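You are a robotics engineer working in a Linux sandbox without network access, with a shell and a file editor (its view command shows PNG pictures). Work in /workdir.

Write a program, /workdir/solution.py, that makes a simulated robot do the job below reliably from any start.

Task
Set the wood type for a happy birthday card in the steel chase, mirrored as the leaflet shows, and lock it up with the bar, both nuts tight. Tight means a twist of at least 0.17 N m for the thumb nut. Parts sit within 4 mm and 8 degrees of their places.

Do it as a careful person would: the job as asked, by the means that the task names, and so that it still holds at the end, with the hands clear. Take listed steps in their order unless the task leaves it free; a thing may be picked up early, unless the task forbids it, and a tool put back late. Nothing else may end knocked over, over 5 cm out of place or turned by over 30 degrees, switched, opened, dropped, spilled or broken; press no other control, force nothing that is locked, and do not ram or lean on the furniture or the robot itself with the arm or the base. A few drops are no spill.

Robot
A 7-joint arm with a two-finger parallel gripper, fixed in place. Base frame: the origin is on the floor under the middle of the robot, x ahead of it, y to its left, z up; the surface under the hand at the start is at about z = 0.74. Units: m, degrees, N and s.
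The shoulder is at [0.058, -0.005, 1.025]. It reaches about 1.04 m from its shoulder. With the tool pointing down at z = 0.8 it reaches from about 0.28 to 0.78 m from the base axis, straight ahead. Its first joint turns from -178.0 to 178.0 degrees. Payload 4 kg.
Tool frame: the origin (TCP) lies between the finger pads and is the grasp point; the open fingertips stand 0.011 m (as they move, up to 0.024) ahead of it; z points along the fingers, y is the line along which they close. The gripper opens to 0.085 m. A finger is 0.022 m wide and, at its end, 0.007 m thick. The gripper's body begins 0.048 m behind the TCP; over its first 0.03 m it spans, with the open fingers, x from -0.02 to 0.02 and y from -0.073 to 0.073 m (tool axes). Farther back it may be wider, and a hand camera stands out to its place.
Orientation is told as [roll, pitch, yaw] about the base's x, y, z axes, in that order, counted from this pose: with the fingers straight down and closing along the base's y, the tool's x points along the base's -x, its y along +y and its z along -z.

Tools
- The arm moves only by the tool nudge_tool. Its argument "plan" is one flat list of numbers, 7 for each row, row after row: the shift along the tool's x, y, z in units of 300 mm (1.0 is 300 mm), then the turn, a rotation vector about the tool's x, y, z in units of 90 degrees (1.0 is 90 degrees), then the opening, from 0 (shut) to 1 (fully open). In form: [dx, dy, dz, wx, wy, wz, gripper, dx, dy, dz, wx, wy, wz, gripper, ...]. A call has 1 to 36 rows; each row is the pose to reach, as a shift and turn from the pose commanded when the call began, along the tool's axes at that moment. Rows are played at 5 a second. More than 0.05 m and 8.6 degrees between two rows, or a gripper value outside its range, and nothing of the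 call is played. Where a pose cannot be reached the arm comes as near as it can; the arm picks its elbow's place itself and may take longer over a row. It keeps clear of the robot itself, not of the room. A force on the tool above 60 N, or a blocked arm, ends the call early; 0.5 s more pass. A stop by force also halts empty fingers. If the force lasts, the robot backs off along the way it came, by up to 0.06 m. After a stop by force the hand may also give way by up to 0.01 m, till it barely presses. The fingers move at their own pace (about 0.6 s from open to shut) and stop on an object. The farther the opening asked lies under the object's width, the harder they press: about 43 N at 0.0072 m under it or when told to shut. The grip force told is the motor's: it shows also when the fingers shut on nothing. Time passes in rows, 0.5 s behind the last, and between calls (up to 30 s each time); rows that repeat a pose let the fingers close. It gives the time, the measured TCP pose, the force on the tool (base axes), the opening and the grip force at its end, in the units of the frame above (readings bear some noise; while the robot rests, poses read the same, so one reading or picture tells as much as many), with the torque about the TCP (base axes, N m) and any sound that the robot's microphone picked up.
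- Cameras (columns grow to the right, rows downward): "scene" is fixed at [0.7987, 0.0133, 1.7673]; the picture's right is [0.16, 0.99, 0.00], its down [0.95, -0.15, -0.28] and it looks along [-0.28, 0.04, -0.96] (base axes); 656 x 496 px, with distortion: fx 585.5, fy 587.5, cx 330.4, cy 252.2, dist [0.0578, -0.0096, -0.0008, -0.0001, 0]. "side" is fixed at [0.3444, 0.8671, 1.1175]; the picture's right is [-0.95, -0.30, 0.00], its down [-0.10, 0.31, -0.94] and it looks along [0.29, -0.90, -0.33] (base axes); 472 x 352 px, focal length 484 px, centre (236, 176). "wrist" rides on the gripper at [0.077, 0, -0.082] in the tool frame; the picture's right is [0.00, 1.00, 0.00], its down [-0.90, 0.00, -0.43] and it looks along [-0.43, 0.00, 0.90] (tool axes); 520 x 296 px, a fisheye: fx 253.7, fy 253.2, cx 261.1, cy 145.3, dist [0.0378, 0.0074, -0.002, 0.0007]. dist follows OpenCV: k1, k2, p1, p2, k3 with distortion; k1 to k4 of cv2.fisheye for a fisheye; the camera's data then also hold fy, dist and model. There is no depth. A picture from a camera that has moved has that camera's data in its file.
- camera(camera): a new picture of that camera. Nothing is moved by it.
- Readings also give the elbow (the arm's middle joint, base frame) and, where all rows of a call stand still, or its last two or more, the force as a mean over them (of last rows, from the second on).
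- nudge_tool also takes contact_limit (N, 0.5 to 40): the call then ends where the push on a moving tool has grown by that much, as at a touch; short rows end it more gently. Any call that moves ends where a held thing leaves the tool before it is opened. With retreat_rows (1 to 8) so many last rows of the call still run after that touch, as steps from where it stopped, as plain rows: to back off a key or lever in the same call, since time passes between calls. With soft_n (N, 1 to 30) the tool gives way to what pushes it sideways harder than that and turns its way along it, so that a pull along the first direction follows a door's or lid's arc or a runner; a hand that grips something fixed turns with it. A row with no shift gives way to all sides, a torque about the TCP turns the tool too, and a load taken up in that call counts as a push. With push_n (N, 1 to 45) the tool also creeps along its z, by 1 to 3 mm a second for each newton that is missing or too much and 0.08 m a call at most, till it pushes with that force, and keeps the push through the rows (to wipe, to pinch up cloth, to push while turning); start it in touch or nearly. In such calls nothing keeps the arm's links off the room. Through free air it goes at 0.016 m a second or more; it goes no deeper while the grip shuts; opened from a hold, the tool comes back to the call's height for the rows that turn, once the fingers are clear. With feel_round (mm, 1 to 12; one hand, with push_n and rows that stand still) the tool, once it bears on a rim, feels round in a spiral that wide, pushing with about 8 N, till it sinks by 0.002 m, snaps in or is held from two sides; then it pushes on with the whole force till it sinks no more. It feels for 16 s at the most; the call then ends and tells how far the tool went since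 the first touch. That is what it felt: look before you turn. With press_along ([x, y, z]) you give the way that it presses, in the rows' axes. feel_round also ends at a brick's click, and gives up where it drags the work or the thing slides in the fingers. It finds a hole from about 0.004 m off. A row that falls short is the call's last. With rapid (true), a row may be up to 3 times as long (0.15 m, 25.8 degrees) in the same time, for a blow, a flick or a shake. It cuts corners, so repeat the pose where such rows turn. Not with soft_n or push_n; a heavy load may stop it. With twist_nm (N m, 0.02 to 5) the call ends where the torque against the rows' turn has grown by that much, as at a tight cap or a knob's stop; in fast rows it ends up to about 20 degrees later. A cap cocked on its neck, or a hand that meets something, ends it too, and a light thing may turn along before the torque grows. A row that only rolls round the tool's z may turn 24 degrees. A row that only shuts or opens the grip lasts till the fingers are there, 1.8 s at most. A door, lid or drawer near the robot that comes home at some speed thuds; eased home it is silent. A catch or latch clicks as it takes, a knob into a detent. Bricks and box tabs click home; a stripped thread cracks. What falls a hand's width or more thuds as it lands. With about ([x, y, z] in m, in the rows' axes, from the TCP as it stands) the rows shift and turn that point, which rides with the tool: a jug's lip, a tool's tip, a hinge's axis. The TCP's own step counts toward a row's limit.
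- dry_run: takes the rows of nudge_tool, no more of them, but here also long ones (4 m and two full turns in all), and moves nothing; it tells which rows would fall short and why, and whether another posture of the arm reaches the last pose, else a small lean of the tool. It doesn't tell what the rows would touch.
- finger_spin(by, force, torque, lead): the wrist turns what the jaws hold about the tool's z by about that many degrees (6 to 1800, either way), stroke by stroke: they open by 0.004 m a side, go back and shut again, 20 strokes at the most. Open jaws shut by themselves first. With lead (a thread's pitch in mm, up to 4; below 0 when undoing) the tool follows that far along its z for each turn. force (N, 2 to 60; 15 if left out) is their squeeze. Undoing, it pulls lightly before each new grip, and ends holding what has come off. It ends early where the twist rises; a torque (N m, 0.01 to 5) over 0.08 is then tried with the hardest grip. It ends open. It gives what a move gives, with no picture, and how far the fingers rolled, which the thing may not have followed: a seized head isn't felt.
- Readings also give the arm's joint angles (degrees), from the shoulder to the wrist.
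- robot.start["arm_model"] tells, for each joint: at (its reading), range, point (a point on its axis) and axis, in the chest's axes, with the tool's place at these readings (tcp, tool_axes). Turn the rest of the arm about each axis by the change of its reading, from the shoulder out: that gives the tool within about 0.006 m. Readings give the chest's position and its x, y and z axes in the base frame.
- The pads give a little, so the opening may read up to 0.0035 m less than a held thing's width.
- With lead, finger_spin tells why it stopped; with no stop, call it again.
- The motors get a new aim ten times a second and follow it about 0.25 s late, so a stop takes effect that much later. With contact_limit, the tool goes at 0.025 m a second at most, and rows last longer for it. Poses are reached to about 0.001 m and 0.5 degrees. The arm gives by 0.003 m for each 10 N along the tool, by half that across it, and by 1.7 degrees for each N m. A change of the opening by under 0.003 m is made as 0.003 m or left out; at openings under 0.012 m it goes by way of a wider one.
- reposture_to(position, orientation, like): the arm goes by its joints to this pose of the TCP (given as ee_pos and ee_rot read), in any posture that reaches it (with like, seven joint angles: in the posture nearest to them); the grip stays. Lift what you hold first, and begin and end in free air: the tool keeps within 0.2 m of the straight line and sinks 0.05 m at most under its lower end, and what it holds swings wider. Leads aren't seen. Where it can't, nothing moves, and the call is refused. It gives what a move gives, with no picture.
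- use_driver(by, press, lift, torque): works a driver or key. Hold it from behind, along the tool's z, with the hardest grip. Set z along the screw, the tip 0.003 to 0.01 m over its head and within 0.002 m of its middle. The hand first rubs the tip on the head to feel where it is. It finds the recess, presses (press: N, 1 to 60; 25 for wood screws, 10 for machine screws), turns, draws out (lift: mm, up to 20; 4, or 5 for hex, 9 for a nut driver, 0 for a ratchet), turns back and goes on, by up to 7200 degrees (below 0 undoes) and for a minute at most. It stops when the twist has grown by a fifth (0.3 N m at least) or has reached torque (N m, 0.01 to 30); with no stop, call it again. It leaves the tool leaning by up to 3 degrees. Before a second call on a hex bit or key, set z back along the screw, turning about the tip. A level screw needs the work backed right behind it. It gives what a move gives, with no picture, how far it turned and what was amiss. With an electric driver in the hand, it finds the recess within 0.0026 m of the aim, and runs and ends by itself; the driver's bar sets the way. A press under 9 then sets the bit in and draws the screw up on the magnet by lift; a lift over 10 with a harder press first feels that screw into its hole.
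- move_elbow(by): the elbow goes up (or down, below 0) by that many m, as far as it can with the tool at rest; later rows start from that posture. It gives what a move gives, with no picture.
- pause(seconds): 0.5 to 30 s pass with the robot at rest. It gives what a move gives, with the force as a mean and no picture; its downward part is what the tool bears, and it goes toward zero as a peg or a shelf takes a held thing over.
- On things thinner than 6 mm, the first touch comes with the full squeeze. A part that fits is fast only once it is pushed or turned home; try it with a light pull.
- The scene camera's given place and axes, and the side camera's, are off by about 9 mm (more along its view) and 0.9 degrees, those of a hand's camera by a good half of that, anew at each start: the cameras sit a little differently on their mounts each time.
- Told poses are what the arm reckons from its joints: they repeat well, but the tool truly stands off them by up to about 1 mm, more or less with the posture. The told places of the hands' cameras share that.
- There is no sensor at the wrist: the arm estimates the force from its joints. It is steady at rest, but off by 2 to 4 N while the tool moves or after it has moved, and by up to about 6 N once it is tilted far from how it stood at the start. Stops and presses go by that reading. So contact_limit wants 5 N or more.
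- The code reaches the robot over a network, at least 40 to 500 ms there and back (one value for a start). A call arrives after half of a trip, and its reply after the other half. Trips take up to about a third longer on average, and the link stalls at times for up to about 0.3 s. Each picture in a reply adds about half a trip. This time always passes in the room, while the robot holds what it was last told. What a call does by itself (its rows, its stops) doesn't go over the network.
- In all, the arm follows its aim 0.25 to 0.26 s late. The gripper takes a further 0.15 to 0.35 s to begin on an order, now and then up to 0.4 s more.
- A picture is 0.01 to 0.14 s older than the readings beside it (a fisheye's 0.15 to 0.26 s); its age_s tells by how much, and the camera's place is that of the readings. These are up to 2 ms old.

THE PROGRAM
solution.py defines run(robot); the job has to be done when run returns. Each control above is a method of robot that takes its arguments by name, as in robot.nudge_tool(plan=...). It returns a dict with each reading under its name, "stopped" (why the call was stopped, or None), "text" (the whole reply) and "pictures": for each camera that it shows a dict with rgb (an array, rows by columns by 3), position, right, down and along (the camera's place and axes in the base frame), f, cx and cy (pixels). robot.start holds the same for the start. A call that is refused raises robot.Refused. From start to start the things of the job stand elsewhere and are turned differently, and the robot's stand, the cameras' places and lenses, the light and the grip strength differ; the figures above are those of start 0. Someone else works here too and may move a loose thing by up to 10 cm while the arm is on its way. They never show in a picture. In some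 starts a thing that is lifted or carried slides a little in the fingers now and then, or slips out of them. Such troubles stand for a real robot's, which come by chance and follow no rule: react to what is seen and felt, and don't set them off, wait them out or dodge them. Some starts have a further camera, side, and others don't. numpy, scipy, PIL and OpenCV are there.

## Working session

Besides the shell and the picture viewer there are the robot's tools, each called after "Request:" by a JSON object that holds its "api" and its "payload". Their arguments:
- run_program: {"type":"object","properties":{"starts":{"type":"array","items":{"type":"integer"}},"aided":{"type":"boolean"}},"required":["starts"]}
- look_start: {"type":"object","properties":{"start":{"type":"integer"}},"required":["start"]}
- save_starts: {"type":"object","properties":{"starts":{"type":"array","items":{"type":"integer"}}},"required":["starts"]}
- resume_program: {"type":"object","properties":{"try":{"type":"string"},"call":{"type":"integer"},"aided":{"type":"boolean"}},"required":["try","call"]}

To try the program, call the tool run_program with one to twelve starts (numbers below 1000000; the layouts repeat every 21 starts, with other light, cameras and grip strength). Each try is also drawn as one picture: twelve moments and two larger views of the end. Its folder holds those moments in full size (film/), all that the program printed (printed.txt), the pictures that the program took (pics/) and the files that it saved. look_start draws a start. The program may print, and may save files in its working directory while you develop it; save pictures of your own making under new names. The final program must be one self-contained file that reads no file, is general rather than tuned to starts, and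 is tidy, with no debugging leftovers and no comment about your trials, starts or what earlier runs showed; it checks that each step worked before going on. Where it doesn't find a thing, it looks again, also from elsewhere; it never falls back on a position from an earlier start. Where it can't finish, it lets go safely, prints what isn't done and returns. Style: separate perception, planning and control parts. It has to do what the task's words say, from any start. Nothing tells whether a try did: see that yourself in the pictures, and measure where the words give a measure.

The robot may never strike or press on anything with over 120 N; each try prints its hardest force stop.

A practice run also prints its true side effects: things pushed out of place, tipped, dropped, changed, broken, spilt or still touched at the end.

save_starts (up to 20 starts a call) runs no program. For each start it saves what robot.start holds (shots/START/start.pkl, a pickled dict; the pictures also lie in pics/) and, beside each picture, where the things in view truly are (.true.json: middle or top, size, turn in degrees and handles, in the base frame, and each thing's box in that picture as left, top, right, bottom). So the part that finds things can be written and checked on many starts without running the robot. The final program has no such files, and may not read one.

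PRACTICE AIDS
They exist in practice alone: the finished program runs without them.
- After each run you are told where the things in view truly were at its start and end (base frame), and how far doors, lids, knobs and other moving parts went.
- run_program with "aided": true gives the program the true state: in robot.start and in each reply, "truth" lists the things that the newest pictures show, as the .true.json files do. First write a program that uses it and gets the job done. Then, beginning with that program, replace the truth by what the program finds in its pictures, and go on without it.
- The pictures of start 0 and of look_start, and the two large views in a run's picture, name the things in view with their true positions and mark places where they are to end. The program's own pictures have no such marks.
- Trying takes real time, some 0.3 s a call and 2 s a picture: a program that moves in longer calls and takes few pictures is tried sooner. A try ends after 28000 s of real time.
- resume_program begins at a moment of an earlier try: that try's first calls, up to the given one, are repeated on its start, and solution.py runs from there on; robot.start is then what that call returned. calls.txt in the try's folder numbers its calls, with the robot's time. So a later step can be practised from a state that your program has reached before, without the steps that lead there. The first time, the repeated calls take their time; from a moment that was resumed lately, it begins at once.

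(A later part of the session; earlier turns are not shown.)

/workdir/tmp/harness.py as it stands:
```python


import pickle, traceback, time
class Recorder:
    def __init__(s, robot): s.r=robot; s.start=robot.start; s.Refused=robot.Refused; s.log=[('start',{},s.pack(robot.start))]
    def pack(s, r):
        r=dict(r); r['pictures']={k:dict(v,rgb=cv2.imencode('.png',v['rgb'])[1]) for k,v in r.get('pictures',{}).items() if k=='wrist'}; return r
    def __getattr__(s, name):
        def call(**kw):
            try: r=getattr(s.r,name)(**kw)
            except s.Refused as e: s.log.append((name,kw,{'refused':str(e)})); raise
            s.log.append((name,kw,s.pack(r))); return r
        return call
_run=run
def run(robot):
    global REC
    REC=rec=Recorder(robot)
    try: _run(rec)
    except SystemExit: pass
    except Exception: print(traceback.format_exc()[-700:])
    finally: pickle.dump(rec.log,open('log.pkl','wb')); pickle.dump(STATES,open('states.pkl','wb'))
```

```bash
cd /workdir && ls && wc -l src/*.py tmp/dev.py tmp/trace.py tmp/harness.py && cat build.sh && cat src/00_head.py src/10_shapes.py
```

```text
__pycache__
build.sh
explore_lib.py
pics
runs
shots
solution.py
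src
start0
tmp
   87 src/00_head.py
  201 src/10_shapes.py
   28 src/15_hand.py
  133 src/20_view.py
  189 src/30_find.py
  242 src/35_bench.py
  168 src/40_plan.py
  208 src/45_grasp.py
   97 src/50_arm.py
  416 src/60_job.py
   83 tmp/dev.py
   79 tmp/trace.py
   21 tmp/harness.py
 1952 total
#!/bin/sh
cd /workdir; cat src/*.py > solution.py
if [ "$1" = resume ]; then python - "$2" "$3" >> solution.py <<'P'
import sys,pickle,base64
s=pickle.load(open(f'/workdir/runs/{sys.argv[1]}/states.pkl','rb'))[int(sys.argv[2])]
print('\nRESUME=%r\nCALL0=%s'%(base64.b64encode(pickle.dumps(s)),sys.argv[2]))
P
fi
[ "$1" = final ] || cat tmp/trace.py tmp/harness.py >> solution.py
[ -n "$EXTRA" ] && cat $EXTRA >> solution.py
python -m py_compile solution.py
"""Sets a HAPPY BIRTHDAY forme in the steel chase and locks it up."""
import functools
import itertools
from collections import Counter
from dataclasses import dataclass

import cv2
import numpy as np
from scipy import ndimage
from scipy.optimize import linprog
from scipy.spatial.transform import Rotation

MM = 1e-3
DEG = np.pi / 180
UP = np.array([0.0, 0.0, 1.0])
TABLE = 0.740


# =============================================================================
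# Geometry
# =============================================================================

def wrap(angle):
    return (angle + np.pi) % (2 * np.pi) - np.pi


def turn(rotvec):
    return cv2.Rodrigues(np.asarray(rotvec, float))[0]


def unit(v):
    return v / (np.linalg.norm(v, axis=-1, keepdims=True) + 1e-12)


class Pose:
    """A rigid placement: axes R (as columns) and origin p."""

    def __init__(self, p=(0, 0, 0), R=np.eye(3)):
        self.p, self.R = np.array(p, float), np.array(R, float)

    @staticmethod
    def flat(p, yaw=0.0):
        return Pose(p, turn(yaw * UP))

    def __matmul__(self, other):
        return Pose(self.apply(other.p), self.R @ other.R)

    def inv(self):
        return Pose(-self.R.T @ self.p, self.R.T)

    def apply(self, points):
        return np.asarray(points, float) @ self.R.T + self.p

    def local(self, points):
        return (np.asarray(points, float) - self.p) @ self.R

    def shifted(self, by):
        return Pose(self.p + by, self.R)

    def moved(self, step):
        """Shifted by step[:3] and turned about its own origin by step[3:], in the outer axes."""
        return Pose(self.p + step[:3], turn(step[3:]) @ self.R)

    def step_to(self, other):
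        return np.r_[other.p - self.p, Rotation.from_matrix(other.R @ self.R.T).as_rotvec()]

    @property
    def yaw(self):
        return np.arctan2(self.R[1, 0], self.R[0, 0])

    @property
    def tilt(self):
        return np.arccos(np.clip(abs(self.R[2, 2]), 0, 1))


FINGERS_DOWN = np.diag([-1.0, 1.0, -1.0])


def hand_pose(p, yaw, lean=(0, 0, 0)):
    """Fingers down, turned by yaw and then leaned by a level rotation vector."""
    return Pose(p, turn(lean) @ turn(yaw * UP) @ FINGERS_DOWN)


def yaw_and_lean(hand):
    axis = np.cross(UP, -hand.R[:, 2])
    lean = unit(axis) * np.arctan2(np.linalg.norm(axis), -hand.R[2, 2])
    return Pose(R=turn(-lean) @ hand.R @ FINGERS_DOWN).yaw, lean


# =============================================================================
# The things of the job (sizes in mm, origin in the middle of the foot)
# =============================================================================

def box(x, y, z):
    """Lower and upper corner from three ranges; a single number is a range about zero."""
    return np.array([(-r, r) if np.isscalar(r) else r for r in (x, y, z)], float).T


def oval(a, b, x=0.0, y=0.0, corners=20):
    t = np.arange(corners) * 2 * np.pi / corners
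    return np.c_[x + a * np.cos(t), y + b * np.sin(t)]


def box_distance(points, boxes):
    """Signed distance of each point from the nearest box."""
    out = np.maximum(boxes[:, 0] - points[:, None], points[:, None] - boxes[:, 1])
    return (np.linalg.norm(np.maximum(out, 0), axis=2) + np.minimum(out.max(2), 0)).min(1)


def drawn(outline, height, side=0):
    """Edges round an outline at that height. With side +1 or -1 they show only from without or within."""
    corners = np.c_[outline, np.full(len(outline), height)]
    following = np.roll(corners, -1, 0)
    sense = side * np.sign(np.cross(corners, following)[:, 2].sum())
    return [(a, b, sense * np.cross(unit(b - a), UP)) for a, b in zip(corners, following)]


class Shape:
    """A rigid body: its solid boxes, and points along the edges that show in a picture.

    `boxes` are solid and show their edges, `fill` is only solid, and `lines` only show, from above.
    `symmetry` counts the turns about z that leave its outline alike. It rests upright or turned by one
    of `tips` (rotation vectors in degrees), and is sought by its outline at `level`, or else at its top.
    """

    def __init__(self, name, boxes=(), fill=(), lines=(), spacing=4.0, tint=None, symmetry=2, tips=(), level=None):
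        self.name, self.tint, self.symmetry = name, tint, symmetry
        self.boxes = np.array([*boxes, *fill]) * MM
        self.low, self.high = self.boxes[:, 0].min(0), self.boxes[:, 1].max(0)
        self.corners = np.array(list(itertools.product(*zip(self.low, self.high))))
        self.middle = (self.low + self.high) / 2
        self.radius = np.linalg.norm(self.high - self.middle)
        edges = [edge for corners in boxes for edge in self._box_edges(corners, np.array(boxes), spacing)]
        self.box_edge_count = len(edges)
        edges += [(point, unit(b - a), side) for a, b, side in lines for point in self._along(a, b, spacing)]
        points, self.tangents, self.sides = np.reshape(edges, (-1, 3, 3)).transpose(1, 0, 2)
        self.points = points * MM
        self.rests, self.levels = [], []
        for R in [turn(np.multiply(tip, DEG)) for tip in [(0, 0, 0), *tips]]:
            turned = self.corners @ R.T
            self.rests.append(Pose(-np.r_[(R @ self.middle)[:2], turned[:, 2].min()], R))
            self.levels.append(level * MM if level else np.ptp(turned[:, 2]))

    @staticmethod
    def _along(a, b, spacing):
        count = max(1, round(np.linalg.norm(b - a) / spacing))
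        return a + (b - a) * ((np.arange(count) + 0.5) / count)[:, None]

    def _box_edges(self, corners, boxes, spacing):
        """The edges of one box, without those that lie flush in a face of the whole body."""
        for axis in range(3):
            tangent, u, v = np.roll(np.eye(3), -axis, 0)
            for a, b in itertools.product(corners, corners):
                start = a * u + b * v
                points = self._along(start + corners[0] * tangent, start + corners[1] * tangent, spacing)
                solid = sum(box_distance(points + 0.2 * (i * u + j * v), boxes) < 0 for i in (-1, 1) for j in (-1, 1))
                yield from ((point, tangent, np.zeros(3)) for point in points[solid % 2 == 1])


@dataclass(eq=False)
class Thing:
    shape: Shape
    pose: Pose

    @property
    def middle(self):
        return self.pose.apply(self.shape.middle)

    @property
    def side(self):
        """Which of its shape's rests it is nearest to."""
        return int(np.argmax([rest.R[2] @ self.pose.R[2] for rest in self.shape.rests]))

    @property
    def slant(self):
        """How far it leans from that rest."""
        return np.arccos(np.clip(self.shape.rests[self.side].R[2] @ self.pose.R[2], -1, 1))

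    @property
    def heading(self):
        """How far it is turned about the upright from that rest."""
        return (self.pose @ self.shape.rests[self.side].inv()).yaw

    def distance(self, points):
        return box_distance(self.pose.local(points), self.shape.boxes)

    def hides(self, points, eye):
        """Which of the points it hides from the eye."""
        start = self.pose.local(points)[:, None]
        way = self.pose.local(eye) - start + 1e-9
        a = (self.shape.boxes[:, 0] + 0.1 * MM - start) / way
        b = (self.shape.boxes[:, 1] - 0.1 * MM - start) / way
        enter, leave = np.minimum(a, b).max(2), np.maximum(a, b).min(2)
        return np.any((leave > np.maximum(enter, 0)) & (enter < 1), 1)

    def edges_toward(self, eye):
        """Its edge points and their directions, as far as it does not hide them itself."""
        shape, count = self.shape, self.shape.box_edge_count
        points, sight = self.pose.apply(shape.points), self.pose.local(eye) - shape.points
        seen = ((sight * shape.sides).sum(1) >= 0) & (sight[:, 2] > 0)
        seen[:count] = ~self.hides(points[:count], eye)
        return points[seen], shape.tangents[seen] @ self.pose.R.T


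def rounded(*corners):
    """An outline from corners (x, y), or (x, y, radius) where they are round."""
    points = []
    for i, (x, y, *radius) in enumerate(corners):
        corner = np.array([x, y], float)
        if radius:
            a, b = (unit(corners[k % len(corners)][:2] - corner) * radius[0] for k in (i - 1, i + 1))
            points += [corner + a * (1 - np.sin(t)) + b * (1 - np.cos(t)) for t in np.linspace(0, np.pi / 2, 5)]
        else:
            points.append(corner)
    return np.array(points)


def mirrored(*half):
    return rounded(*half, *[(-x, y) for x, y in half[::-1] if x])


def glyph_outlines(w=9.3, h=15.5, s=4.8):
    """The raised faces as seen from above, so in mirror writing: half width, half height, stroke."""
    return {
        "H": [mirrored((w - s, s / 2), (w - s, h), (w, h), (w, -h), (w - s, -h), (w - s, -s / 2))],
        "A": [mirrored((3.5, h), (w, -h), (4.4, -h), (3.3, -9.5)), mirrored((0, 7.3), (2.4, -5.3))],
        "Y": [mirrored((0, 4.5), (4.5, h), (w, h), (s / 2, -1.7), (s / 2, -h))],
        "T": [mirrored((w, h), (w, h - s), (s / 2, h - s), (s / 2, -h))],
        "I": [mirrored((2.8, h), (2.8, -h))],
        "L": [rounded((w, h), (w, -h), (-w, -h), (-w, s - h), (w - s, s - h), (w - s, h))],
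        "E": [rounded((w, h), (w, -h), (-w, -h), (-w, s - h), (w - s, s - h), (w - s, -s / 2), (-6.4, -s / 2),
                      (-6.4, s / 2), (w - s, s / 2), (w - s, h - s), (-w, h - s), (-w, h))],
        "D": [rounded((w, h), (w, -h), (-w, -h, 8), (-w, h, 8)),
              rounded((w - s, h - s), (w - s, s - h), (s - w, s - h, 3.2), (s - w, h - s, 3.2))],
        "P": [rounded((w, h), (w, -h), (w - s, -h), (w - s, -4), (-w, -4, 8), (-w, h, 8)),
              rounded((w - s, h - s), (w - s, 0.8), (s - w, 0.8, 3.2), (s - w, h - s, 3.2))],
        "R": [rounded((w, h), (w, -h), (w - s, -h), (w - s, -2.7), (0, -2.7), (-4.3, -h), (-w, -h), (-4.7, -1.9),
                      (-8, 0.6), (-w, 5), (-w, h, 8)),
              rounded((w - s, h - s), (w - s, 2.1), (s - w, 2.1, 3.2), (s - w, h - s, 3.2))],
        "B": [rounded((w, h), (w, -h), (-w, -h, 7), (-w, -3.5), (-8.4, -0.5), (-6.3, 1.6), (-7.8, 3.8), (-8.2, 6),
                      (-8.2, h, 7)),
              rounded((w - s, h - s), (w - s, 3.4), (-3.4, 3.4, 2.5), (-3.4, h - s, 2.5)),
              rounded((w - s, -1.4), (w - s, s - h), (s - w, s - h, 2.5), (s - w, -1.4, 2.5))],
        "*": [oval(3, 3, corners=8)]
             + [oval(4.1, 2.4, 8, corners=10) @ turn(k * 45 * DEG * UP)[:2, :2] for k in range(8)],
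    }


class Block(Shape):
    """A piece of wood type."""

    LENGTH, BODY, RELIEF, HEIGHT = 34.0, 20.3, 22.0, 23.3

    def __init__(self, name, outlines):
        self.width = {"I": 13.0, "*": 28.0}.get(name, 21.5)
        self.outlines, self.reversible = outlines, name in "HI*"
        relief = box(*np.vstack(outlines).max(0), (self.BODY, self.HEIGHT))
        silhouette = []
        for i, outline in enumerate(outlines):
            inked = -1 if i and name != "*" else 1
            silhouette += drawn(outline, self.BODY, inked) + drawn(outline, self.HEIGHT, -inked)
        super().__init__(name, [box(self.width / 2, self.LENGTH / 2, (0, self.BODY))], [relief], silhouette,
                         spacing=2.5, tint="wood",
                         tips=[(0, 90, 0), (0, -90, 0), (90, 0, 0), (-90, 0, 0), (0, 180, 0)])


def holes(x, radius, height):
    return drawn(oval(radius, radius, x, corners=12), height) + drawn(oval(radius, radius, -x, corners=12), height)


BLOCKS = {name: Block(name, outlines) for name, outlines in glyph_outlines().items()}
CHASE = Shape("chase", [box(134.5, 64.5, (0, 6)), box(96.7, (51.2, 64.5), (6, 15.5)),
                        box((83.1, 96.7), (-35.6, 51.2), (6, 15.5)), box((-96.7, -83.1), (-35.6, 51.2), (6, 15.5))],
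              [box((x - 3, x + 3), (y - 3, y + 3), (6, top)) for x, y, top in
               [(55, 7, 16), (-55, 7, 16), (119, -48, 22), (-119, -48, 22)]], spacing=5, tint="grey", symmetry=1, level=10)
SPACER = Shape("spacer", [box(82, 9, (0, 15))], lines=holes(55, 3.4, 15),
               tint="red", tips=[(90, 0, 0)])
BAR = Shape("bar", [box(132, 10.9, (0, 6.8)), box(19.4, 4.8, (6.8, 20.5))],
            lines=holes(119, 3.45, 6.8), tint="grey", level=7)
NUT = Shape("nut", fill=[box(10.8, 4.5, (0, 10)), box(8.2, 8.2, (0, 10)), box(4.5, 10.8, (0, 10))], tint="brass",
            symmetry=32, lines=drawn(oval(11.8, 11.8, corners=32), 10) + drawn(oval(11.9, 11.9), 0, 1) + drawn(oval(3, 3), 10))
TRAY = Shape("tray", [box(92.4, 99.8, (0, 5)), box(92.4, (95.2, 99.8), (5, 11)), box(92.4, (-99.8, -95.2), (5, 11)),
                      box((87.8, 92.4), 95.2, (5, 11)), box((-92.4, -87.8), 95.2, (5, 11))], spacing=10, tint="wood")
BOARD = Shape("board", [box(135, 47.3, (0, 6)), box((30, 40), 47.3, (6, 14)), box((-40, -30), 47.3, (6, 14))],
              spacing=8, tint="wood", level=8)
LEAFLET = Shape("leaflet", fill=[box(215, (0, 310), (-60, 0))], spacing=12, tint="grey", symmetry=1, level=8,
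                lines=drawn(mirrored((215, 0), (215, 310)), 0))
LEAFLET.rests = [Pose([0, 0, 8 * MM], turn([60 * DEG, 0, 0]))]
```

```bash
cd /workdir && cat src/15_hand.py src/20_view.py
```

```text
# =============================================================================
# The hand and the arm
# =============================================================================

MAX_OPENING = 0.085
PAD_HALF_WIDTH = 0.011
CAMERA_IN_HAND = Pose([0.077, 0, -0.08165], turn([0, -25.48 * DEG, 0]) @ turn(90 * DEG * UP))


def fingertip(opening):
    """How far the fingertips stand ahead of the TCP."""
    return np.sqrt(0.0567 ** 2 - (opening / 2 - 0.0055) ** 2) - 0.032


def finger_boxes(opening):
    """Pads, their backing and the links of both fingers, in mm."""
    gap, tip = opening / 2 / MM, fingertip(opening) / MM
    one = [box(11, (gap, gap + 7), (tip - 38, tip)),
           box(11, (gap + 7, gap + 13), (tip - 38, tip - 8)),
           box(14, (gap + 2, gap + 22), (tip - 50, tip - 28)),
           box(20, (max(gap - 14, 0), gap + 31), (-60, tip - 44))]
    return one + [np.sort(corners * [1, -1, 1], 0) for corners in one]


PALM_BOXES = [box(20, 73, (-78, -48)), box(38, 64, (-145, -78))]
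WRIST_BOXES = [box((38, 100), 22, (-125, -70)), box(55, 55, (-350, -145))]


# =============================================================================
# Perception: the hand's camera
# =============================================================================

class Camera:
    """What all pictures share: how the camera truly sits on its mount, and its colour balance."""

    def __init__(self):
        self.mount = Pose()
        self.gain = np.ones(3, np.float32)


class View:
    """One picture of the hand's fisheye camera, with the things that ride on the hand."""

    def __init__(self, picture, hand, camera, riders=()):
        self.camera, self.riders, self.hand = camera, list(riders), hand
        self.rgb = picture["rgb"].astype(np.float32)
        self.focal = np.array([picture["f"], picture["fy"]])
        self.centre = np.array([picture["cx"], picture["cy"]])
        self.bend = np.r_[picture["dist"][::-1], 1]
        u, _, vt = np.linalg.svd(np.stack([picture[axis] for axis in ("right", "down", "along")], 1))
        self.told = Pose(hand.p + u @ vt @ CAMERA_IN_HAND.R.T @ CAMERA_IN_HAND.p, u @ vt)

    @property
    def eye(self):
        return self.told @ self.camera.mount

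    def project(self, points):
        q = self.eye.local(points)
        off_axis = np.hypot(q[..., 0], q[..., 1]) + 1e-12
        angle = np.minimum(np.arctan2(off_axis, q[..., 2]), 1.6)
        return q[..., :2] * (angle * np.polyval(self.bend, angle ** 2) / off_axis)[..., None] * self.focal + self.centre

    def sample(self, pixels):
        """Balanced colours at an array of pixel places."""
        grid = pixels.reshape(len(pixels), -1, 2).astype(np.float32)
        colours = cv2.remap(self.rgb, grid, None, cv2.INTER_CUBIC, borderMode=cv2.BORDER_REPLICATE)
        return colours.reshape(*pixels.shape[:-1], 3) * self.camera.gain

    def shows(self, points, things=()):
        """Which points are in the picture, and hidden neither by the hand nor by the things."""
        pixels = self.project(points)
        seen = np.all((pixels > 4) & (pixels < np.array(self.rgb.shape[1::-1]) - 5), 1)
        for thing in [*self.riders, *things]:
            seen[seen] = ~thing.hides(points[seen], self.eye.p)
        return seen

    def find_edges(self, points, tangents, span):
        """The strongest edge within `span` pixels across each edge point: normal, offset, contrast."""
        pixels = self.project(points)
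        along = unit(self.project(points + 0.1 * MM * tangents) - pixels)
        across = along[:, ::-1] * [-1, 1]
        steps = np.arange(-span - 1, span + 1.01, 0.5)
        strips = self.sample(pixels[:, None, None] + np.array([-1, 0, 1])[:, None, None] * along[:, None, None]
                             + steps[:, None] * across[:, None, None])
        slope = np.linalg.norm((strips[:, :, 2:] - strips[:, :, :-2]).mean(1), axis=2)
        skew = np.linalg.norm(strips[:, 2, 2:-2] - strips[:, 0, 2:-2], axis=2) / 2
        before, here, after, steps = slope[:, :-2], slope[:, 1:-1], slope[:, 2:], steps[2:-2]
        contrast = np.where((here >= before) & (here >= after), np.maximum(here - skew, 0), 0)
        best = np.arange(len(points)), np.argmax(np.sqrt(contrast) * (1 - 0.5 * (steps / span) ** 2), 1)
        curve = np.minimum(before[best] - 2 * here[best] + after[best], -1e-6)
        return across, steps[best[1]] + np.clip((before[best] - after[best]) / (4 * curve), -0.5, 0.5), contrast[best]


# =============================================================================
# Perception: fitting a shape's edges to pictures
# =============================================================================

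def near(thing, things, margin=0.03):
    return [other for other in things if other is not thing
            and np.linalg.norm(other.middle - thing.middle) < other.shape.radius + thing.shape.radius + margin]


def match_edges(thing, view, scene, span):
    """For the thing's visible edge points: where they are, the offset of the picture's edge in pixels,
    how that offset changes as the point moves, and how clear the edge is (0 to 1)."""
    points, tangents = thing.edges_toward(view.eye.p)
    seen = view.shows(points, scene)
    points, tangents = points[seen], tangents[seen]
    if not len(points):
        return points, np.zeros(0), points, np.zeros(0)
    across, offset, contrast = view.find_edges(points, tangents, span)
    pixels = view.project(points + np.r_[np.zeros((1, 3)), 0.1 * MM * np.eye(3)][:, None])
    gradient = ((pixels[1:] - pixels[0]) * across).sum(2).T / (0.1 * MM)
    return points, offset, gradient, contrast ** 2 / (contrast ** 2 + 10 ** 2)


def robust_solve(J, offset, weight, stiffness, drift, scale):
    """The step that best explains the offsets, outliers aside, against a spring back along `drift`."""
    step = np.zeros(J.shape[1])
    for width in scale * np.array([4, 3, 2, 1.5, 1, 1, 1]):
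        w = weight / (1 + ((offset - J @ step) / width) ** 2) / 0.7 ** 2
        step = np.linalg.solve((J.T * w) @ J + stiffness, (J.T * w) @ offset - stiffness @ drift)
    return step


def fit(thing, views, scene, spread, spans=(5, 3, 2, 1.5), axes=np.eye(3), camera=None):
    """The thing moved so that its edges lie on those in the pictures.

    `spread` tells how far it may be from where it is given: shifts (mm) and turns (degrees) along `axes`.
    Each picture may be off by a little. With `camera`, its seat on the mount is fitted too.
    """
    scene, start = near(thing, scene), thing.pose
    frame, units = np.kron(np.eye(2), axes), np.repeat([MM, DEG], 3)
    stiffness = np.eye(12 + 3 * len(views)) / (0.15 * MM) ** 2
    stiffness[:6, :6] = frame @ np.diag((units * spread) ** -2) @ frame.T
    stiffness[6:12, 6:12] = np.diag((units * np.repeat([5, 1], 3)) ** -2)
    for span in spans:
        rows = []
        for i, view in enumerate(views):
            points, offset, gradient, clarity = match_edges(thing, view, scene, span)
            J = np.zeros((len(points), len(stiffness)))
            J[:, :6] = np.c_[gradient, np.cross(points - thing.pose.p, gradient)]
            J[:, 12 + 3 * i:15 + 3 * i] = gradient
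            if camera:
                J[:, 6:12] = -np.c_[gradient @ view.told.R, np.cross(points - view.eye.p, gradient) @ view.told.R]
            rows.append((J, offset, clarity))
        drift = np.r_[start.step_to(thing.pose), np.zeros(len(stiffness) - 6)]
        step = robust_solve(*map(np.concatenate, zip(*rows)), stiffness, drift, max(0.35, span / 5))
        thing = Thing(thing.shape, thing.pose.moved(step[:6]))
        if camera:
            camera.mount = camera.mount.moved(step[6:12])
    return thing


def support(thing, views, scene):
    """The share of the thing's visible edges that the pictures bear out; low if little of it is in sight."""
    matches = [match_edges(thing, view, near(thing, scene), 2) for view in views]
    hits = np.concatenate([clarity * np.exp(-(offset / 1.2) ** 4) for _, offset, _, clarity in matches])
    return hits.sum() / max(len(hits), 0.1 * len(thing.shape.points))
```

```bash
cd /workdir && cat src/30_find.py src/35_bench.py
```

```text
# =============================================================================
# Perception: searching pictures for things
# =============================================================================

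TABLE_COLOUR = np.array([180, 110, 62], np.float32)


def balance(views):
    """The colour gains that give the table top its usual colour."""
    colours = np.vstack([view.rgb[:170:3, ::3].reshape(-1, 3) for view in views]).astype(np.float32)
    brown = (colours[:, 0] > 1.25 * colours[:, 1]) & (colours[:, 0] > 40)
    return TABLE_COLOUR / np.median(colours[brown], 0)


def ramp(x, zero, one):
    return np.clip((x - zero) / (one - zero), 0, 1)


def tint_of(colours, name):
    """How much each colour is that of a material, 0 to 1."""
    r, g, b = np.moveaxis(colours, -1, 0)
    warm, yellow = (r - b) / (r + 20), (2 * g - r - b) / (r + g + 20)
    if name == "grey":
        return ramp(warm, 0.36, 0.24) * ramp(abs(yellow - 0.02), 0.14, 0.08)
    if name == "wood":
        return ramp(warm, 0.1, 0.25) * ramp(yellow, -0.05, -0.01)
    if name == "brass":
        return np.maximum(ramp(warm, 0.5, 0.62) * ramp(yellow, -0.03, 0.02), ramp(g, 190, 230))
    if name == "red":
        return ramp(yellow, -0.13, -0.2)
    return ramp(warm, 0.3, 0.15) * ramp(yellow, 0.12, 0.2)


class Patch:
    """A grid over a part of the table; its columns run along x, its rows along y."""

    def __init__(self, centre, half, cell):
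        counts = np.ceil(np.broadcast_to(half, 2) / cell)
        self.cell = cell
        self.places = np.stack(np.meshgrid(*(c + cell * np.arange(-n, n + 1) for c, n in zip(centre, counts))), -1)

    def at(self, level):
        return np.dstack([self.places, np.full(self.places.shape[:2], level)])

    def rectify(self, view, level, scene):
        """The picture laid on this level, and a weight: 0 out of sight, most where seen from straight above."""
        points = self.at(level)
        coarse = points[::3, ::3]
        seen = view.shows(coarse.reshape(-1, 3), scene).reshape(coarse.shape[:2])
        seen = ndimage.minimum_filter(seen, 3).repeat(3, 0).repeat(3, 1)[:points.shape[0], :points.shape[1]]
        return view.sample(view.project(points)), seen * unit(view.eye.p - points)[..., 2] ** 8

    def merge(self, views, level, scene, features):
        """The weighted mean, over all views, of maps made from their colours."""
        total, weights = 0, 1e-3
        for view in views:
            colours, weight = self.rectify(view, level, scene)
            total, weights = total + features(colours) * weight[..., None], weights + weight
        return (total / weights[..., None]).astype(np.float32)

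    def outlines(self, views, level, tint, scene):
        """Maps of the edges' directions (cosine and sine of twice their angle) and of a tint."""
        def features(colours):
            dy, dx = np.gradient(colours, axis=(0, 1))
            edge = ((dx + 1j * dy) ** 2).sum(2)
            edge /= abs(edge) + 12 ** 2
            return np.dstack([edge.real, edge.imag, tint_of(colours, tint)])

        return cv2.GaussianBlur(self.merge(views, level, scene, features), None, 0.7)

    def peaks(self, score, count, apart):
        """Indices of the highest cells that lie that far apart."""
        tops = np.argwhere(score >= ndimage.maximum_filter(score, int(2 * apart / self.cell) | 1))
        return [tuple(top) for top in tops[np.argsort(-score[tuple(tops.T)])[:count]]]


def correlate(image, kernel):
    half = len(kernel) // 2
    return cv2.matchTemplate(cv2.copyMakeBorder(image, *[half] * 4, cv2.BORDER_CONSTANT), kernel, cv2.TM_CCORR)


@functools.lru_cache(2000)
def stencil(shape, side, yaw, cell):
    """What a shape that rests on that side looks like on the maps of Patch.outlines."""
    thing = Thing(shape, Pose.flat((0, 0, 0), yaw) @ shape.rests[side])
    points, tangents = thing.pose.apply(shape.points), shape.tangents @ thing.pose.R.T
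    level = (abs(points[:, 2] - shape.levels[side]) < 9 * MM) & (abs(tangents[:, 2]) < 0.5)
    points, tangents = points[level], tangents[level]
    grid = Patch((0, 0), np.linalg.norm(points[:, :2], axis=1).max() + 6 * cell, cell).at(4 * MM)
    kernel = np.zeros(grid.shape, np.float32)
    columns, rows = np.round(points[:, :2] / cell).astype(int).T + len(kernel) // 2
    direction = -(tangents[:, 0] + 1j * tangents[:, 1]) ** 2
    np.add.at(kernel, (rows, columns), np.c_[direction.real, direction.imag, 0 * rows] / len(points))
    inside = (thing.distance(grid.reshape(-1, 3)) < 0).reshape(grid.shape[:2])
    around = ndimage.binary_dilation(inside, iterations=5) & ~ndimage.binary_dilation(inside)
    kernel[..., 2] = 0.5 * (inside / inside.sum() - around / around.sum())
    return kernel


def scan_outline(shape, side, floor, views, patch, scene, count):
    """Likely places, as (score, thing), of a shape that rests on that side and that floor."""
    maps = patch.outlines(views, floor + shape.levels[side], shape.tint, scene)
    yaws = np.arange(0, 2 * np.pi / shape.symmetry, 2 * patch.cell / shape.radius)
    score, yaw = best_of((correlate(maps, stencil(shape, side, yaw, patch.cell)), yaw) for yaw in yaws)
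    return [(score[top], Thing(shape, Pose.flat([*patch.places[top], floor], yaw[top]) @ shape.rests[side]))
            for top in patch.peaks(score, count, shape.radius / 3)]


def best_of(scored):
    """Cell by cell, the highest of several maps, and the label that came with it."""
    best, labels = -np.inf, 0
    for score, label in scored:
        best, labels = np.maximum(best, score), np.where(score > best, label, labels)
    return best, labels


def bareness(colours):
    """High on bare wood and on the mat, and low on the inked faces, also where they shine."""
    r, g, b = np.moveaxis(colours, -1, 0)
    return 1.3 * r - b + 2.5 * np.maximum(g - r, 0)


@functools.lru_cache(2000)
def glyph_pattern(block, yaw, cell):
    """The block's top as a window, and in it bare wood against ink, with mean 0 and length 1."""
    half, fine = int(0.024 / cell), 5
    size = (2 * half + 1) * fine

    def painted(outlines):
        corners = [(outline @ turn(-yaw * UP)[:2, :2] * MM / cell * fine + (size - 1) / 2) * 16 for outline in outlines]
        image = cv2.fillPoly(np.zeros((size, size), np.float32), [c.round().astype(np.int32) for c in corners], 1, shift=4)
        return cv2.resize(image, (2 * half + 1,) * 2, interpolation=cv2.INTER_AREA)

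    x, y = block.width / 2 + 0.7, block.LENGTH / 2 + 0.7
    window = (painted([mirrored((x, y), (x, -y))]) > 0.5).astype(np.float32)
    ink = cv2.GaussianBlur(painted(block.outlines), None, 0.8 * MM / cell)
    pattern = window * (ink[window > 0].mean() - ink)
    return window, pattern / np.linalg.norm(pattern)


def scan_glyphs(level, views, patch, scene):
    """For each place where an inked face may lie at that level, the likeliest few blocks."""
    maps = patch.merge(views, level, scene, lambda colours: bareness(colours)[..., None] - 150)[..., 0]

    @functools.lru_cache(40)
    def contrast(width, step):
        window, _ = glyph_pattern(next(b for b in BLOCKS.values() if b.width == width), step * 10 * DEG, patch.cell)
        variance = correlate(maps ** 2, window) - correlate(maps, window) ** 2 / window.sum()
        return np.sqrt(np.maximum(variance, 0) + 12 ** 2 * window.sum())

    found = [(block, *best_of((correlate(maps, glyph_pattern(block, step * 10 * DEG, patch.cell)[1])
                               / contrast(block.width, step % 18), step * 10 * DEG)
                              for step in range(18 if block.reversible else 36))) for block in BLOCKS.values()]
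    score = np.max([scores for _, scores, _ in found], 0)
    places = []
    for row, column in patch.peaks(score, 60, 0.008):
        if score[row, column] < 0.42:
            break
        around = np.s_[max(row - 5, 0):row + 6, max(column - 5, 0):column + 6]
        guesses = []
        for block, scores, yaws in sorted(found, key=lambda entry: -entry[1][around].max())[:4]:
            top = np.unravel_index(scores[around].argmax(), scores[around].shape)
            guesses.append(Thing(block, Pose.flat([*patch.places[around][top], level - Block.RELIEF * MM], yaws[around][top])))
        places.append(guesses + [Thing(daisy.shape, daisy.pose @ Pose.flat((0, 0, 0), petals * 45 * DEG))
                                 for daisy in guesses if daisy.shape.name == "*" for petals in (1, 2, 3)])
    return places


def face_points(block):
    window, _ = glyph_pattern(block.shape, 0.0, MM)
    return block.pose.apply(Patch((0, 0), (len(window) // 2 - 0.5) * MM, MM).at(Block.RELIEF * MM)[window > 0])


def likeness(thing, views, scene):
    """How well the pictures show the block's inked face where it should be; None if they do not see it."""
    window, pattern = glyph_pattern(thing.shape, 0.0, MM)
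    face = face_points(thing)
    scores, weights = [], []
    for view in views:
        facing = unit(view.eye.p - thing.middle) @ thing.pose.R[:, 2]
        seen = view.shows(face, near(thing, scene))
        if facing > 0.3 and seen.mean() > 0.75:
            bare = bareness(view.sample(view.project(face[seen])))
            expected = pattern[window > 0][seen]
            scores.append(np.mean((expected - expected.mean()) * bare) / expected.std() / np.hypot(bare.std(), 8))
            weights.append(bare.std() * (facing / np.linalg.norm(view.eye.p - thing.middle)) ** 3)
    return np.average(scores, weights=weights) if scores else None


# =============================================================================
# Perception: what stands where
# =============================================================================

RESTING = (4, 4, 0.1, 0.1, 0.1, 10)
LEANING = (4, 4, 5, 6, 6, 10)
ON_STUD = (0.4, 0.4, 3, 1, 1, 0.1)
FIXTURES = (LEAFLET, CHASE, TRAY, BOARD)


class Bench:
    """The things on the table, as they were last seen."""

    def __init__(self):
        self.table = TABLE
        self.things = []
        self.mat = np.zeros((0, 3))

    def all(self, *shapes):
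        return [thing for thing in self.things if thing.shape in shapes]

    @property
    def chase(self):
        return self.all(CHASE)[0]

    def extent(self):
        """The middle and half the size of the part of the table where the work lies."""
        places = np.array([thing.pose.p[:2] for thing in self.all(CHASE, TRAY, BOARD)])
        return (places.min(0) + places.max(0)) / 2, np.ptp(places, axis=0) / 2 + 0.17

    def floor(self, places):
        """The height of the table, or of the trays, board and chase on it, at these places."""
        heights = np.full(len(places), self.table)
        for thing in self.all(CHASE, TRAY, BOARD):
            q = thing.pose.local(places)[:, None, :2]
            over = np.all((q > thing.shape.boxes[:, 0, :2]) & (q < thing.shape.boxes[:, 1, :2]), 2)
            tops = np.where(over, thing.pose.p[2] + thing.shape.boxes[:, 1, 2], 0)
            heights = np.maximum(heights, tops.max(1))
        return heights

    def restings(self, guess):
        """The ways in which a level thing about there would come to rest; on a step it leans."""
        if guess.shape in FIXTURES:
            return [guess]
        corners = guess.pose.apply(guess.shape.corners)
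        top = np.r_[guess.middle[:2], corners[:, 2].max()]
        foot = np.unique(np.round(guess.pose.apply(guess.shape.points) - top, 4) * [1, 1, 0], axis=0)
        foot = np.vstack([foot, foot / 2])
        planes = []
        for shift in 4 * MM * np.array([(0, 0, 0), (1, 0, 0), (-1, 0, 0), (0, 1, 0), (0, -1, 0)]):
            heights = self.floor(top + shift + foot)
            plane = np.r_[0, 0, heights[0]] if np.ptp(heights) == 0 else linprog(
                UP, -(foot + UP), -heights, bounds=[(-0.7, 0.7), (-0.7, 0.7), (None, None)]).x
            if all(abs((foot + UP) @ (plane - other)).max() > 1.5 * MM for other in planes):
                planes.append(plane)
        things = []
        for a, b, height in planes:
            lean = unit(np.array([b, -a, 0])) * np.arctan(np.hypot(a, b))
            origin = np.r_[top[:2], height + np.ptp(corners[:, 2])]
            things.append(Thing(guess.shape, Pose(origin, turn(lean)) @ guess.pose.shifted(-top)))
        return things

    def is_free(self, thing):
        """Whether no known thing takes up its room."""
        inner = thing.pose.apply(thing.shape.middle + 0.55 * (thing.shape.points[::3] - thing.shape.middle))
        return all(np.mean(other.distance(inner) < 0) < 0.15 for other in near(thing, self.things, 0))

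    def evidence(self, thing, views, scene=None):
        """How well the pictures bear the thing out: 0.6 to 0.9 where it is there."""
        scene = self.things if scene is None else scene
        edges = support(thing, views, scene)
        face = likeness(thing, views, scene) if isinstance(thing.shape, Block) else None
        return edges if face is None else (edges + 2 * face) / 3

    def settle(self, guesses, views, instead_of=None, spans=(5, 3, 2, 1.5)):
        """The best fit near some guesses, with its evidence: as it rests, unless the pictures say otherwise."""
        scene = [thing for thing in self.things if thing is not instead_of]
        fits = [fit(guess, views, scene, LEANING if guess.slant > DEG and len(views) > 1 else RESTING, spans)
                for guess in guesses]
        score, thing = max(((self.evidence(t, views, scene), t) for t in fits), key=lambda entry: entry[0])
        if len(views) > 1:
            free = fit(thing, views, scene, LEANING, spans)
            gain = self.evidence(free, views, scene) - score
            if gain > 0.03 and abs(free.pose.apply(free.shape.corners) - thing.pose.apply(free.shape.corners)).max() > 2 * MM:
                return score + gain, free
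        return score, thing

    def discover(self, shape, views, patch, count=1, side=0, floors=(0,), least=0.45):
        """Adds up to `count` things of a shape that the pictures show and that are not known yet."""
        guesses = [guess for floor in floors for guess in
                   scan_outline(shape, side, self.table + floor * MM, views, patch, self.all(LEAFLET), count + 4)]
        found = []
        for score, guess in guesses:
            restings = [thing for thing in self.restings(guess) if self.is_free(thing)]
            if score > 0.3 and restings:
                evidence, thing = self.settle(restings, views_of(guess, views))
                found += [(score + evidence, thing)] if evidence > least else []
        return self._adopt(found, count)

    def discover_type(self, views, patch, height=25):
        """Adds the blocks whose inked faces show about that many mm over the table."""
        found = []
        for guesses in scan_glyphs(self.table + height * MM, views, patch, self.all(LEAFLET)):
            close = views_of(guesses[0], views)
            if self.is_free(guesses[0]) and is_inked_wood(guesses[0], close):
                restings = [thing for guess in guesses for thing in self.restings(guess)]
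                evidence, thing = self.settle(restings, close, spans=(3, 2, 1.5))
                found += [(evidence, thing)] if evidence > 0.6 else []
        return self._adopt(found, len(found))

    def suspects(self, shape, views, patch):
        """The few places that look most like this block lying on a side."""
        found = []
        for side in (1, 3, 5):
            for score, guess in scan_outline(shape, side, self.table + 3 * MM, views, patch, self.all(LEAFLET), 30):
                restings = [thing for thing in self.restings(guess) if self.is_free(thing)] if score > 0.45 else []
                if restings:
                    close = views_of(guess, views)
                    thing = self.settle(restings, close)[1]
                    found.append((score + support(thing, close, self.things), thing))
        places = []
        for score, thing in sorted(found, key=lambda entry: -entry[0]):
            if score > 1.05 and all(np.linalg.norm(thing.middle - other.middle) > 0.02 for other in places):
                places.append(thing)
        return places[:3]

    def identify(self, suspect, shapes, views):
        """Adds the block of one of these shapes that lies there on any side, if pictures from all round show one."""
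        guesses = [Thing(shape, Pose.flat([*suspect.middle[:2], self.table], suspect.heading + k * 90 * DEG) @ rest)
                   for shape in shapes for rest in shape.rests for k in range(4)]
        evidence, thing = self.settle([t for guess in guesses for t in self.restings(guess)], views, spans=(4, 2.5, 1.5))
        return self._adopt([(evidence, thing)] if evidence > 0.55 else [], 1)

    def discover_mat(self, views):
        """Notes places well within the open part of the cutting mat."""
        patch = Patch((0.6, 0), (0.3, 0.6), 0.005)
        green = patch.merge(views, self.table, self.all(LEAFLET), lambda colours: tint_of(colours, "mat")[..., None])
        inner = ndimage.distance_transform_edt(cv2.blur(green, (3, 3)) > 0.5) * patch.cell > 0.03
        places = patch.at(self.table)[::3, ::3][inner[::3, ::3]]
        self.mat = places[np.linalg.norm(places - self.chase.pose.p, axis=1) < 0.3]

    def follow_chase(self, views):
        """Refits the chase, and moves what lies in it along. False if it is not about where it was."""
        chase = self.chase
        seen = fit(chase, views, self.things, (2, 2, 0.1, 0.03, 0.03, 2), (3, 2, 1.5))
        if support(seen, views, self.things) < 0.4:
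            return False
        self.move_chase(seen.pose)
        return True

    def move_chase(self, pose):
        shift = pose @ self.chase.pose.inv()
        for thing in [self.chase, *filter(self.in_chase, self.things)]:
            thing.pose = shift @ thing.pose

    def in_chase(self, thing):
        return thing.shape not in FIXTURES and np.all(abs(self.chase.pose.local(thing.middle)[:2]) < CHASE.high[:2])

    def confirm(self, thing, views):
        """Refits a known thing; False if the pictures do not show it about where it was."""
        views = views_of(thing, views)
        evidence, seen = self.settle([thing], views, thing)
        if evidence < 0.7:
            shifts = [(2.5, 0, 0), (-2.5, 0, 0), (0, 2.5, 0), (0, -2.5, 0)]
            evidence, seen = self.settle([seen] + [Thing(thing.shape, thing.pose.shifted(turn(thing.pose.yaw * UP) @ shift * MM))
                                                   for shift in shifts], views, thing, (3, 2, 1.5))
        if evidence > (0.55 if isinstance(thing.shape, Block) and thing.side == 0 else 0.45):
            thing.pose = seen.pose
            return True
        return False

    def reread(self, block, view):
        """Whether a close look bears out a block's letter and which way round it stands; corrects them if not."""
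        turns = np.arange(0, 360, 45 if block.shape.name == "*" else 180) * DEG
        rivals = [Thing(shape, block.pose @ Pose.flat((0, 0, 0), angle)) for shape in BLOCKS.values()
                  if shape.width == block.shape.width for angle in turns[:len(turns) // (1 + shape.reversible)]]
        evidence, best = self.settle(rivals, [view], block, (2, 1.5))
        if evidence < self.evidence(block, [view]) + 0.05:
            return True
        block.shape, block.pose = best.shape, best.pose
        return False

    def gauge(self, nut, seat, view):
        """Refits a nut on a stud; False if it is not seen there."""
        fits = [fit(Thing(NUT, seat.shifted(height * MM * UP)), [view], [], ON_STUD, (3, 2, 1.5)) for height in (0, 2, 4, 6)]
        best = max(fits, key=lambda thing: support(thing, [view], []))
        nut.pose = best.pose
        return support(best, [view], []) > 0.5

    def review(self, views, centre, radius):
        """Refits the parts about a place, and drops those that should be in plain sight there and are not."""
        for thing in [t for t in self.things if t.shape not in FIXTURES]:
            if np.linalg.norm((thing.middle - centre)[:2]) < radius + thing.shape.radius:
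                clear = [view for view in views_of(thing, views) if in_plain_sight(thing, view, self.things)]
                if clear and not self.confirm(thing, clear):
                    self.things.remove(thing)

    def _adopt(self, found, count):
        added = []
        for _, thing in sorted(found, key=lambda entry: -entry[0]):
            if len(added) < count and self.is_free(thing):
                added.append(thing)
                self.things.append(thing)
        return added


def views_of(thing, views, count=4):
    """The few views that show the thing best."""
    points = thing.pose.apply(thing.shape.points[::4])
    sights = [view.eye.p - thing.middle for view in views]
    worth = np.array([view.shows(points).mean() * sight[2] / (sight @ sight) for view, sight in zip(views, sights)])
    return [views[i] for i in np.argsort(-worth)[:count] if worth[i] >= 0.3 * worth.max()]


def in_plain_sight(thing, view, scene):
    points = thing.edges_toward(view.eye.p)[0]
    return unit(view.eye.p - thing.middle)[2] > 0.65 and view.shows(points, near(thing, scene)).mean() > 0.6


def is_inked_wood(block, views):
    """Whether there is wood about the block's face, and no wood's colour where its ink should be."""
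    window, pattern = glyph_pattern(block.shape, 0.0, MM)
    colours = np.mean([view.sample(view.project(face_points(block))) for view in views], 0)
    inked = pattern[window > 0] < 0.7 * pattern.min()
    return (tint_of(colours[pattern[window > 0] > 0], "wood").mean() > 0.3
            and bareness(colours[inked]).mean() < 0.8 * bareness(colours[~inked]).mean())


def find_in_hand(load, view):
    """The load as the picture shows it in the hand, where it may have slid and swung; None if it is not seen."""
    def fitted(step, spans):
        guess = Thing(load.shape, view.hand @ Pose(np.multiply(step[:3], MM), turn([0, step[3] * DEG, 0])) @ load.pose)
        thing = fit(guess, [view], [], (3, 1, 1, 0.5, 3, 1), spans, view.hand.R)
        return support(thing, [view], []), Thing(load.shape, view.hand.inv() @ thing.pose)

    score, thing = fitted((0, 0, 0, 0), (6, 4, 2.5, 1.5))
    if score < 0.6:
        trials = [fitted((x, 0, z, pitch), (8, 5, 3, 1.5)) for x in (-4, 0, 4) for z in (0, 4) for pitch in (-10, 0, 10)]
        score, thing = max([(score + 0.03, thing), *trials], key=lambda entry: entry[0])
    return thing if score > 0.4 else None
```

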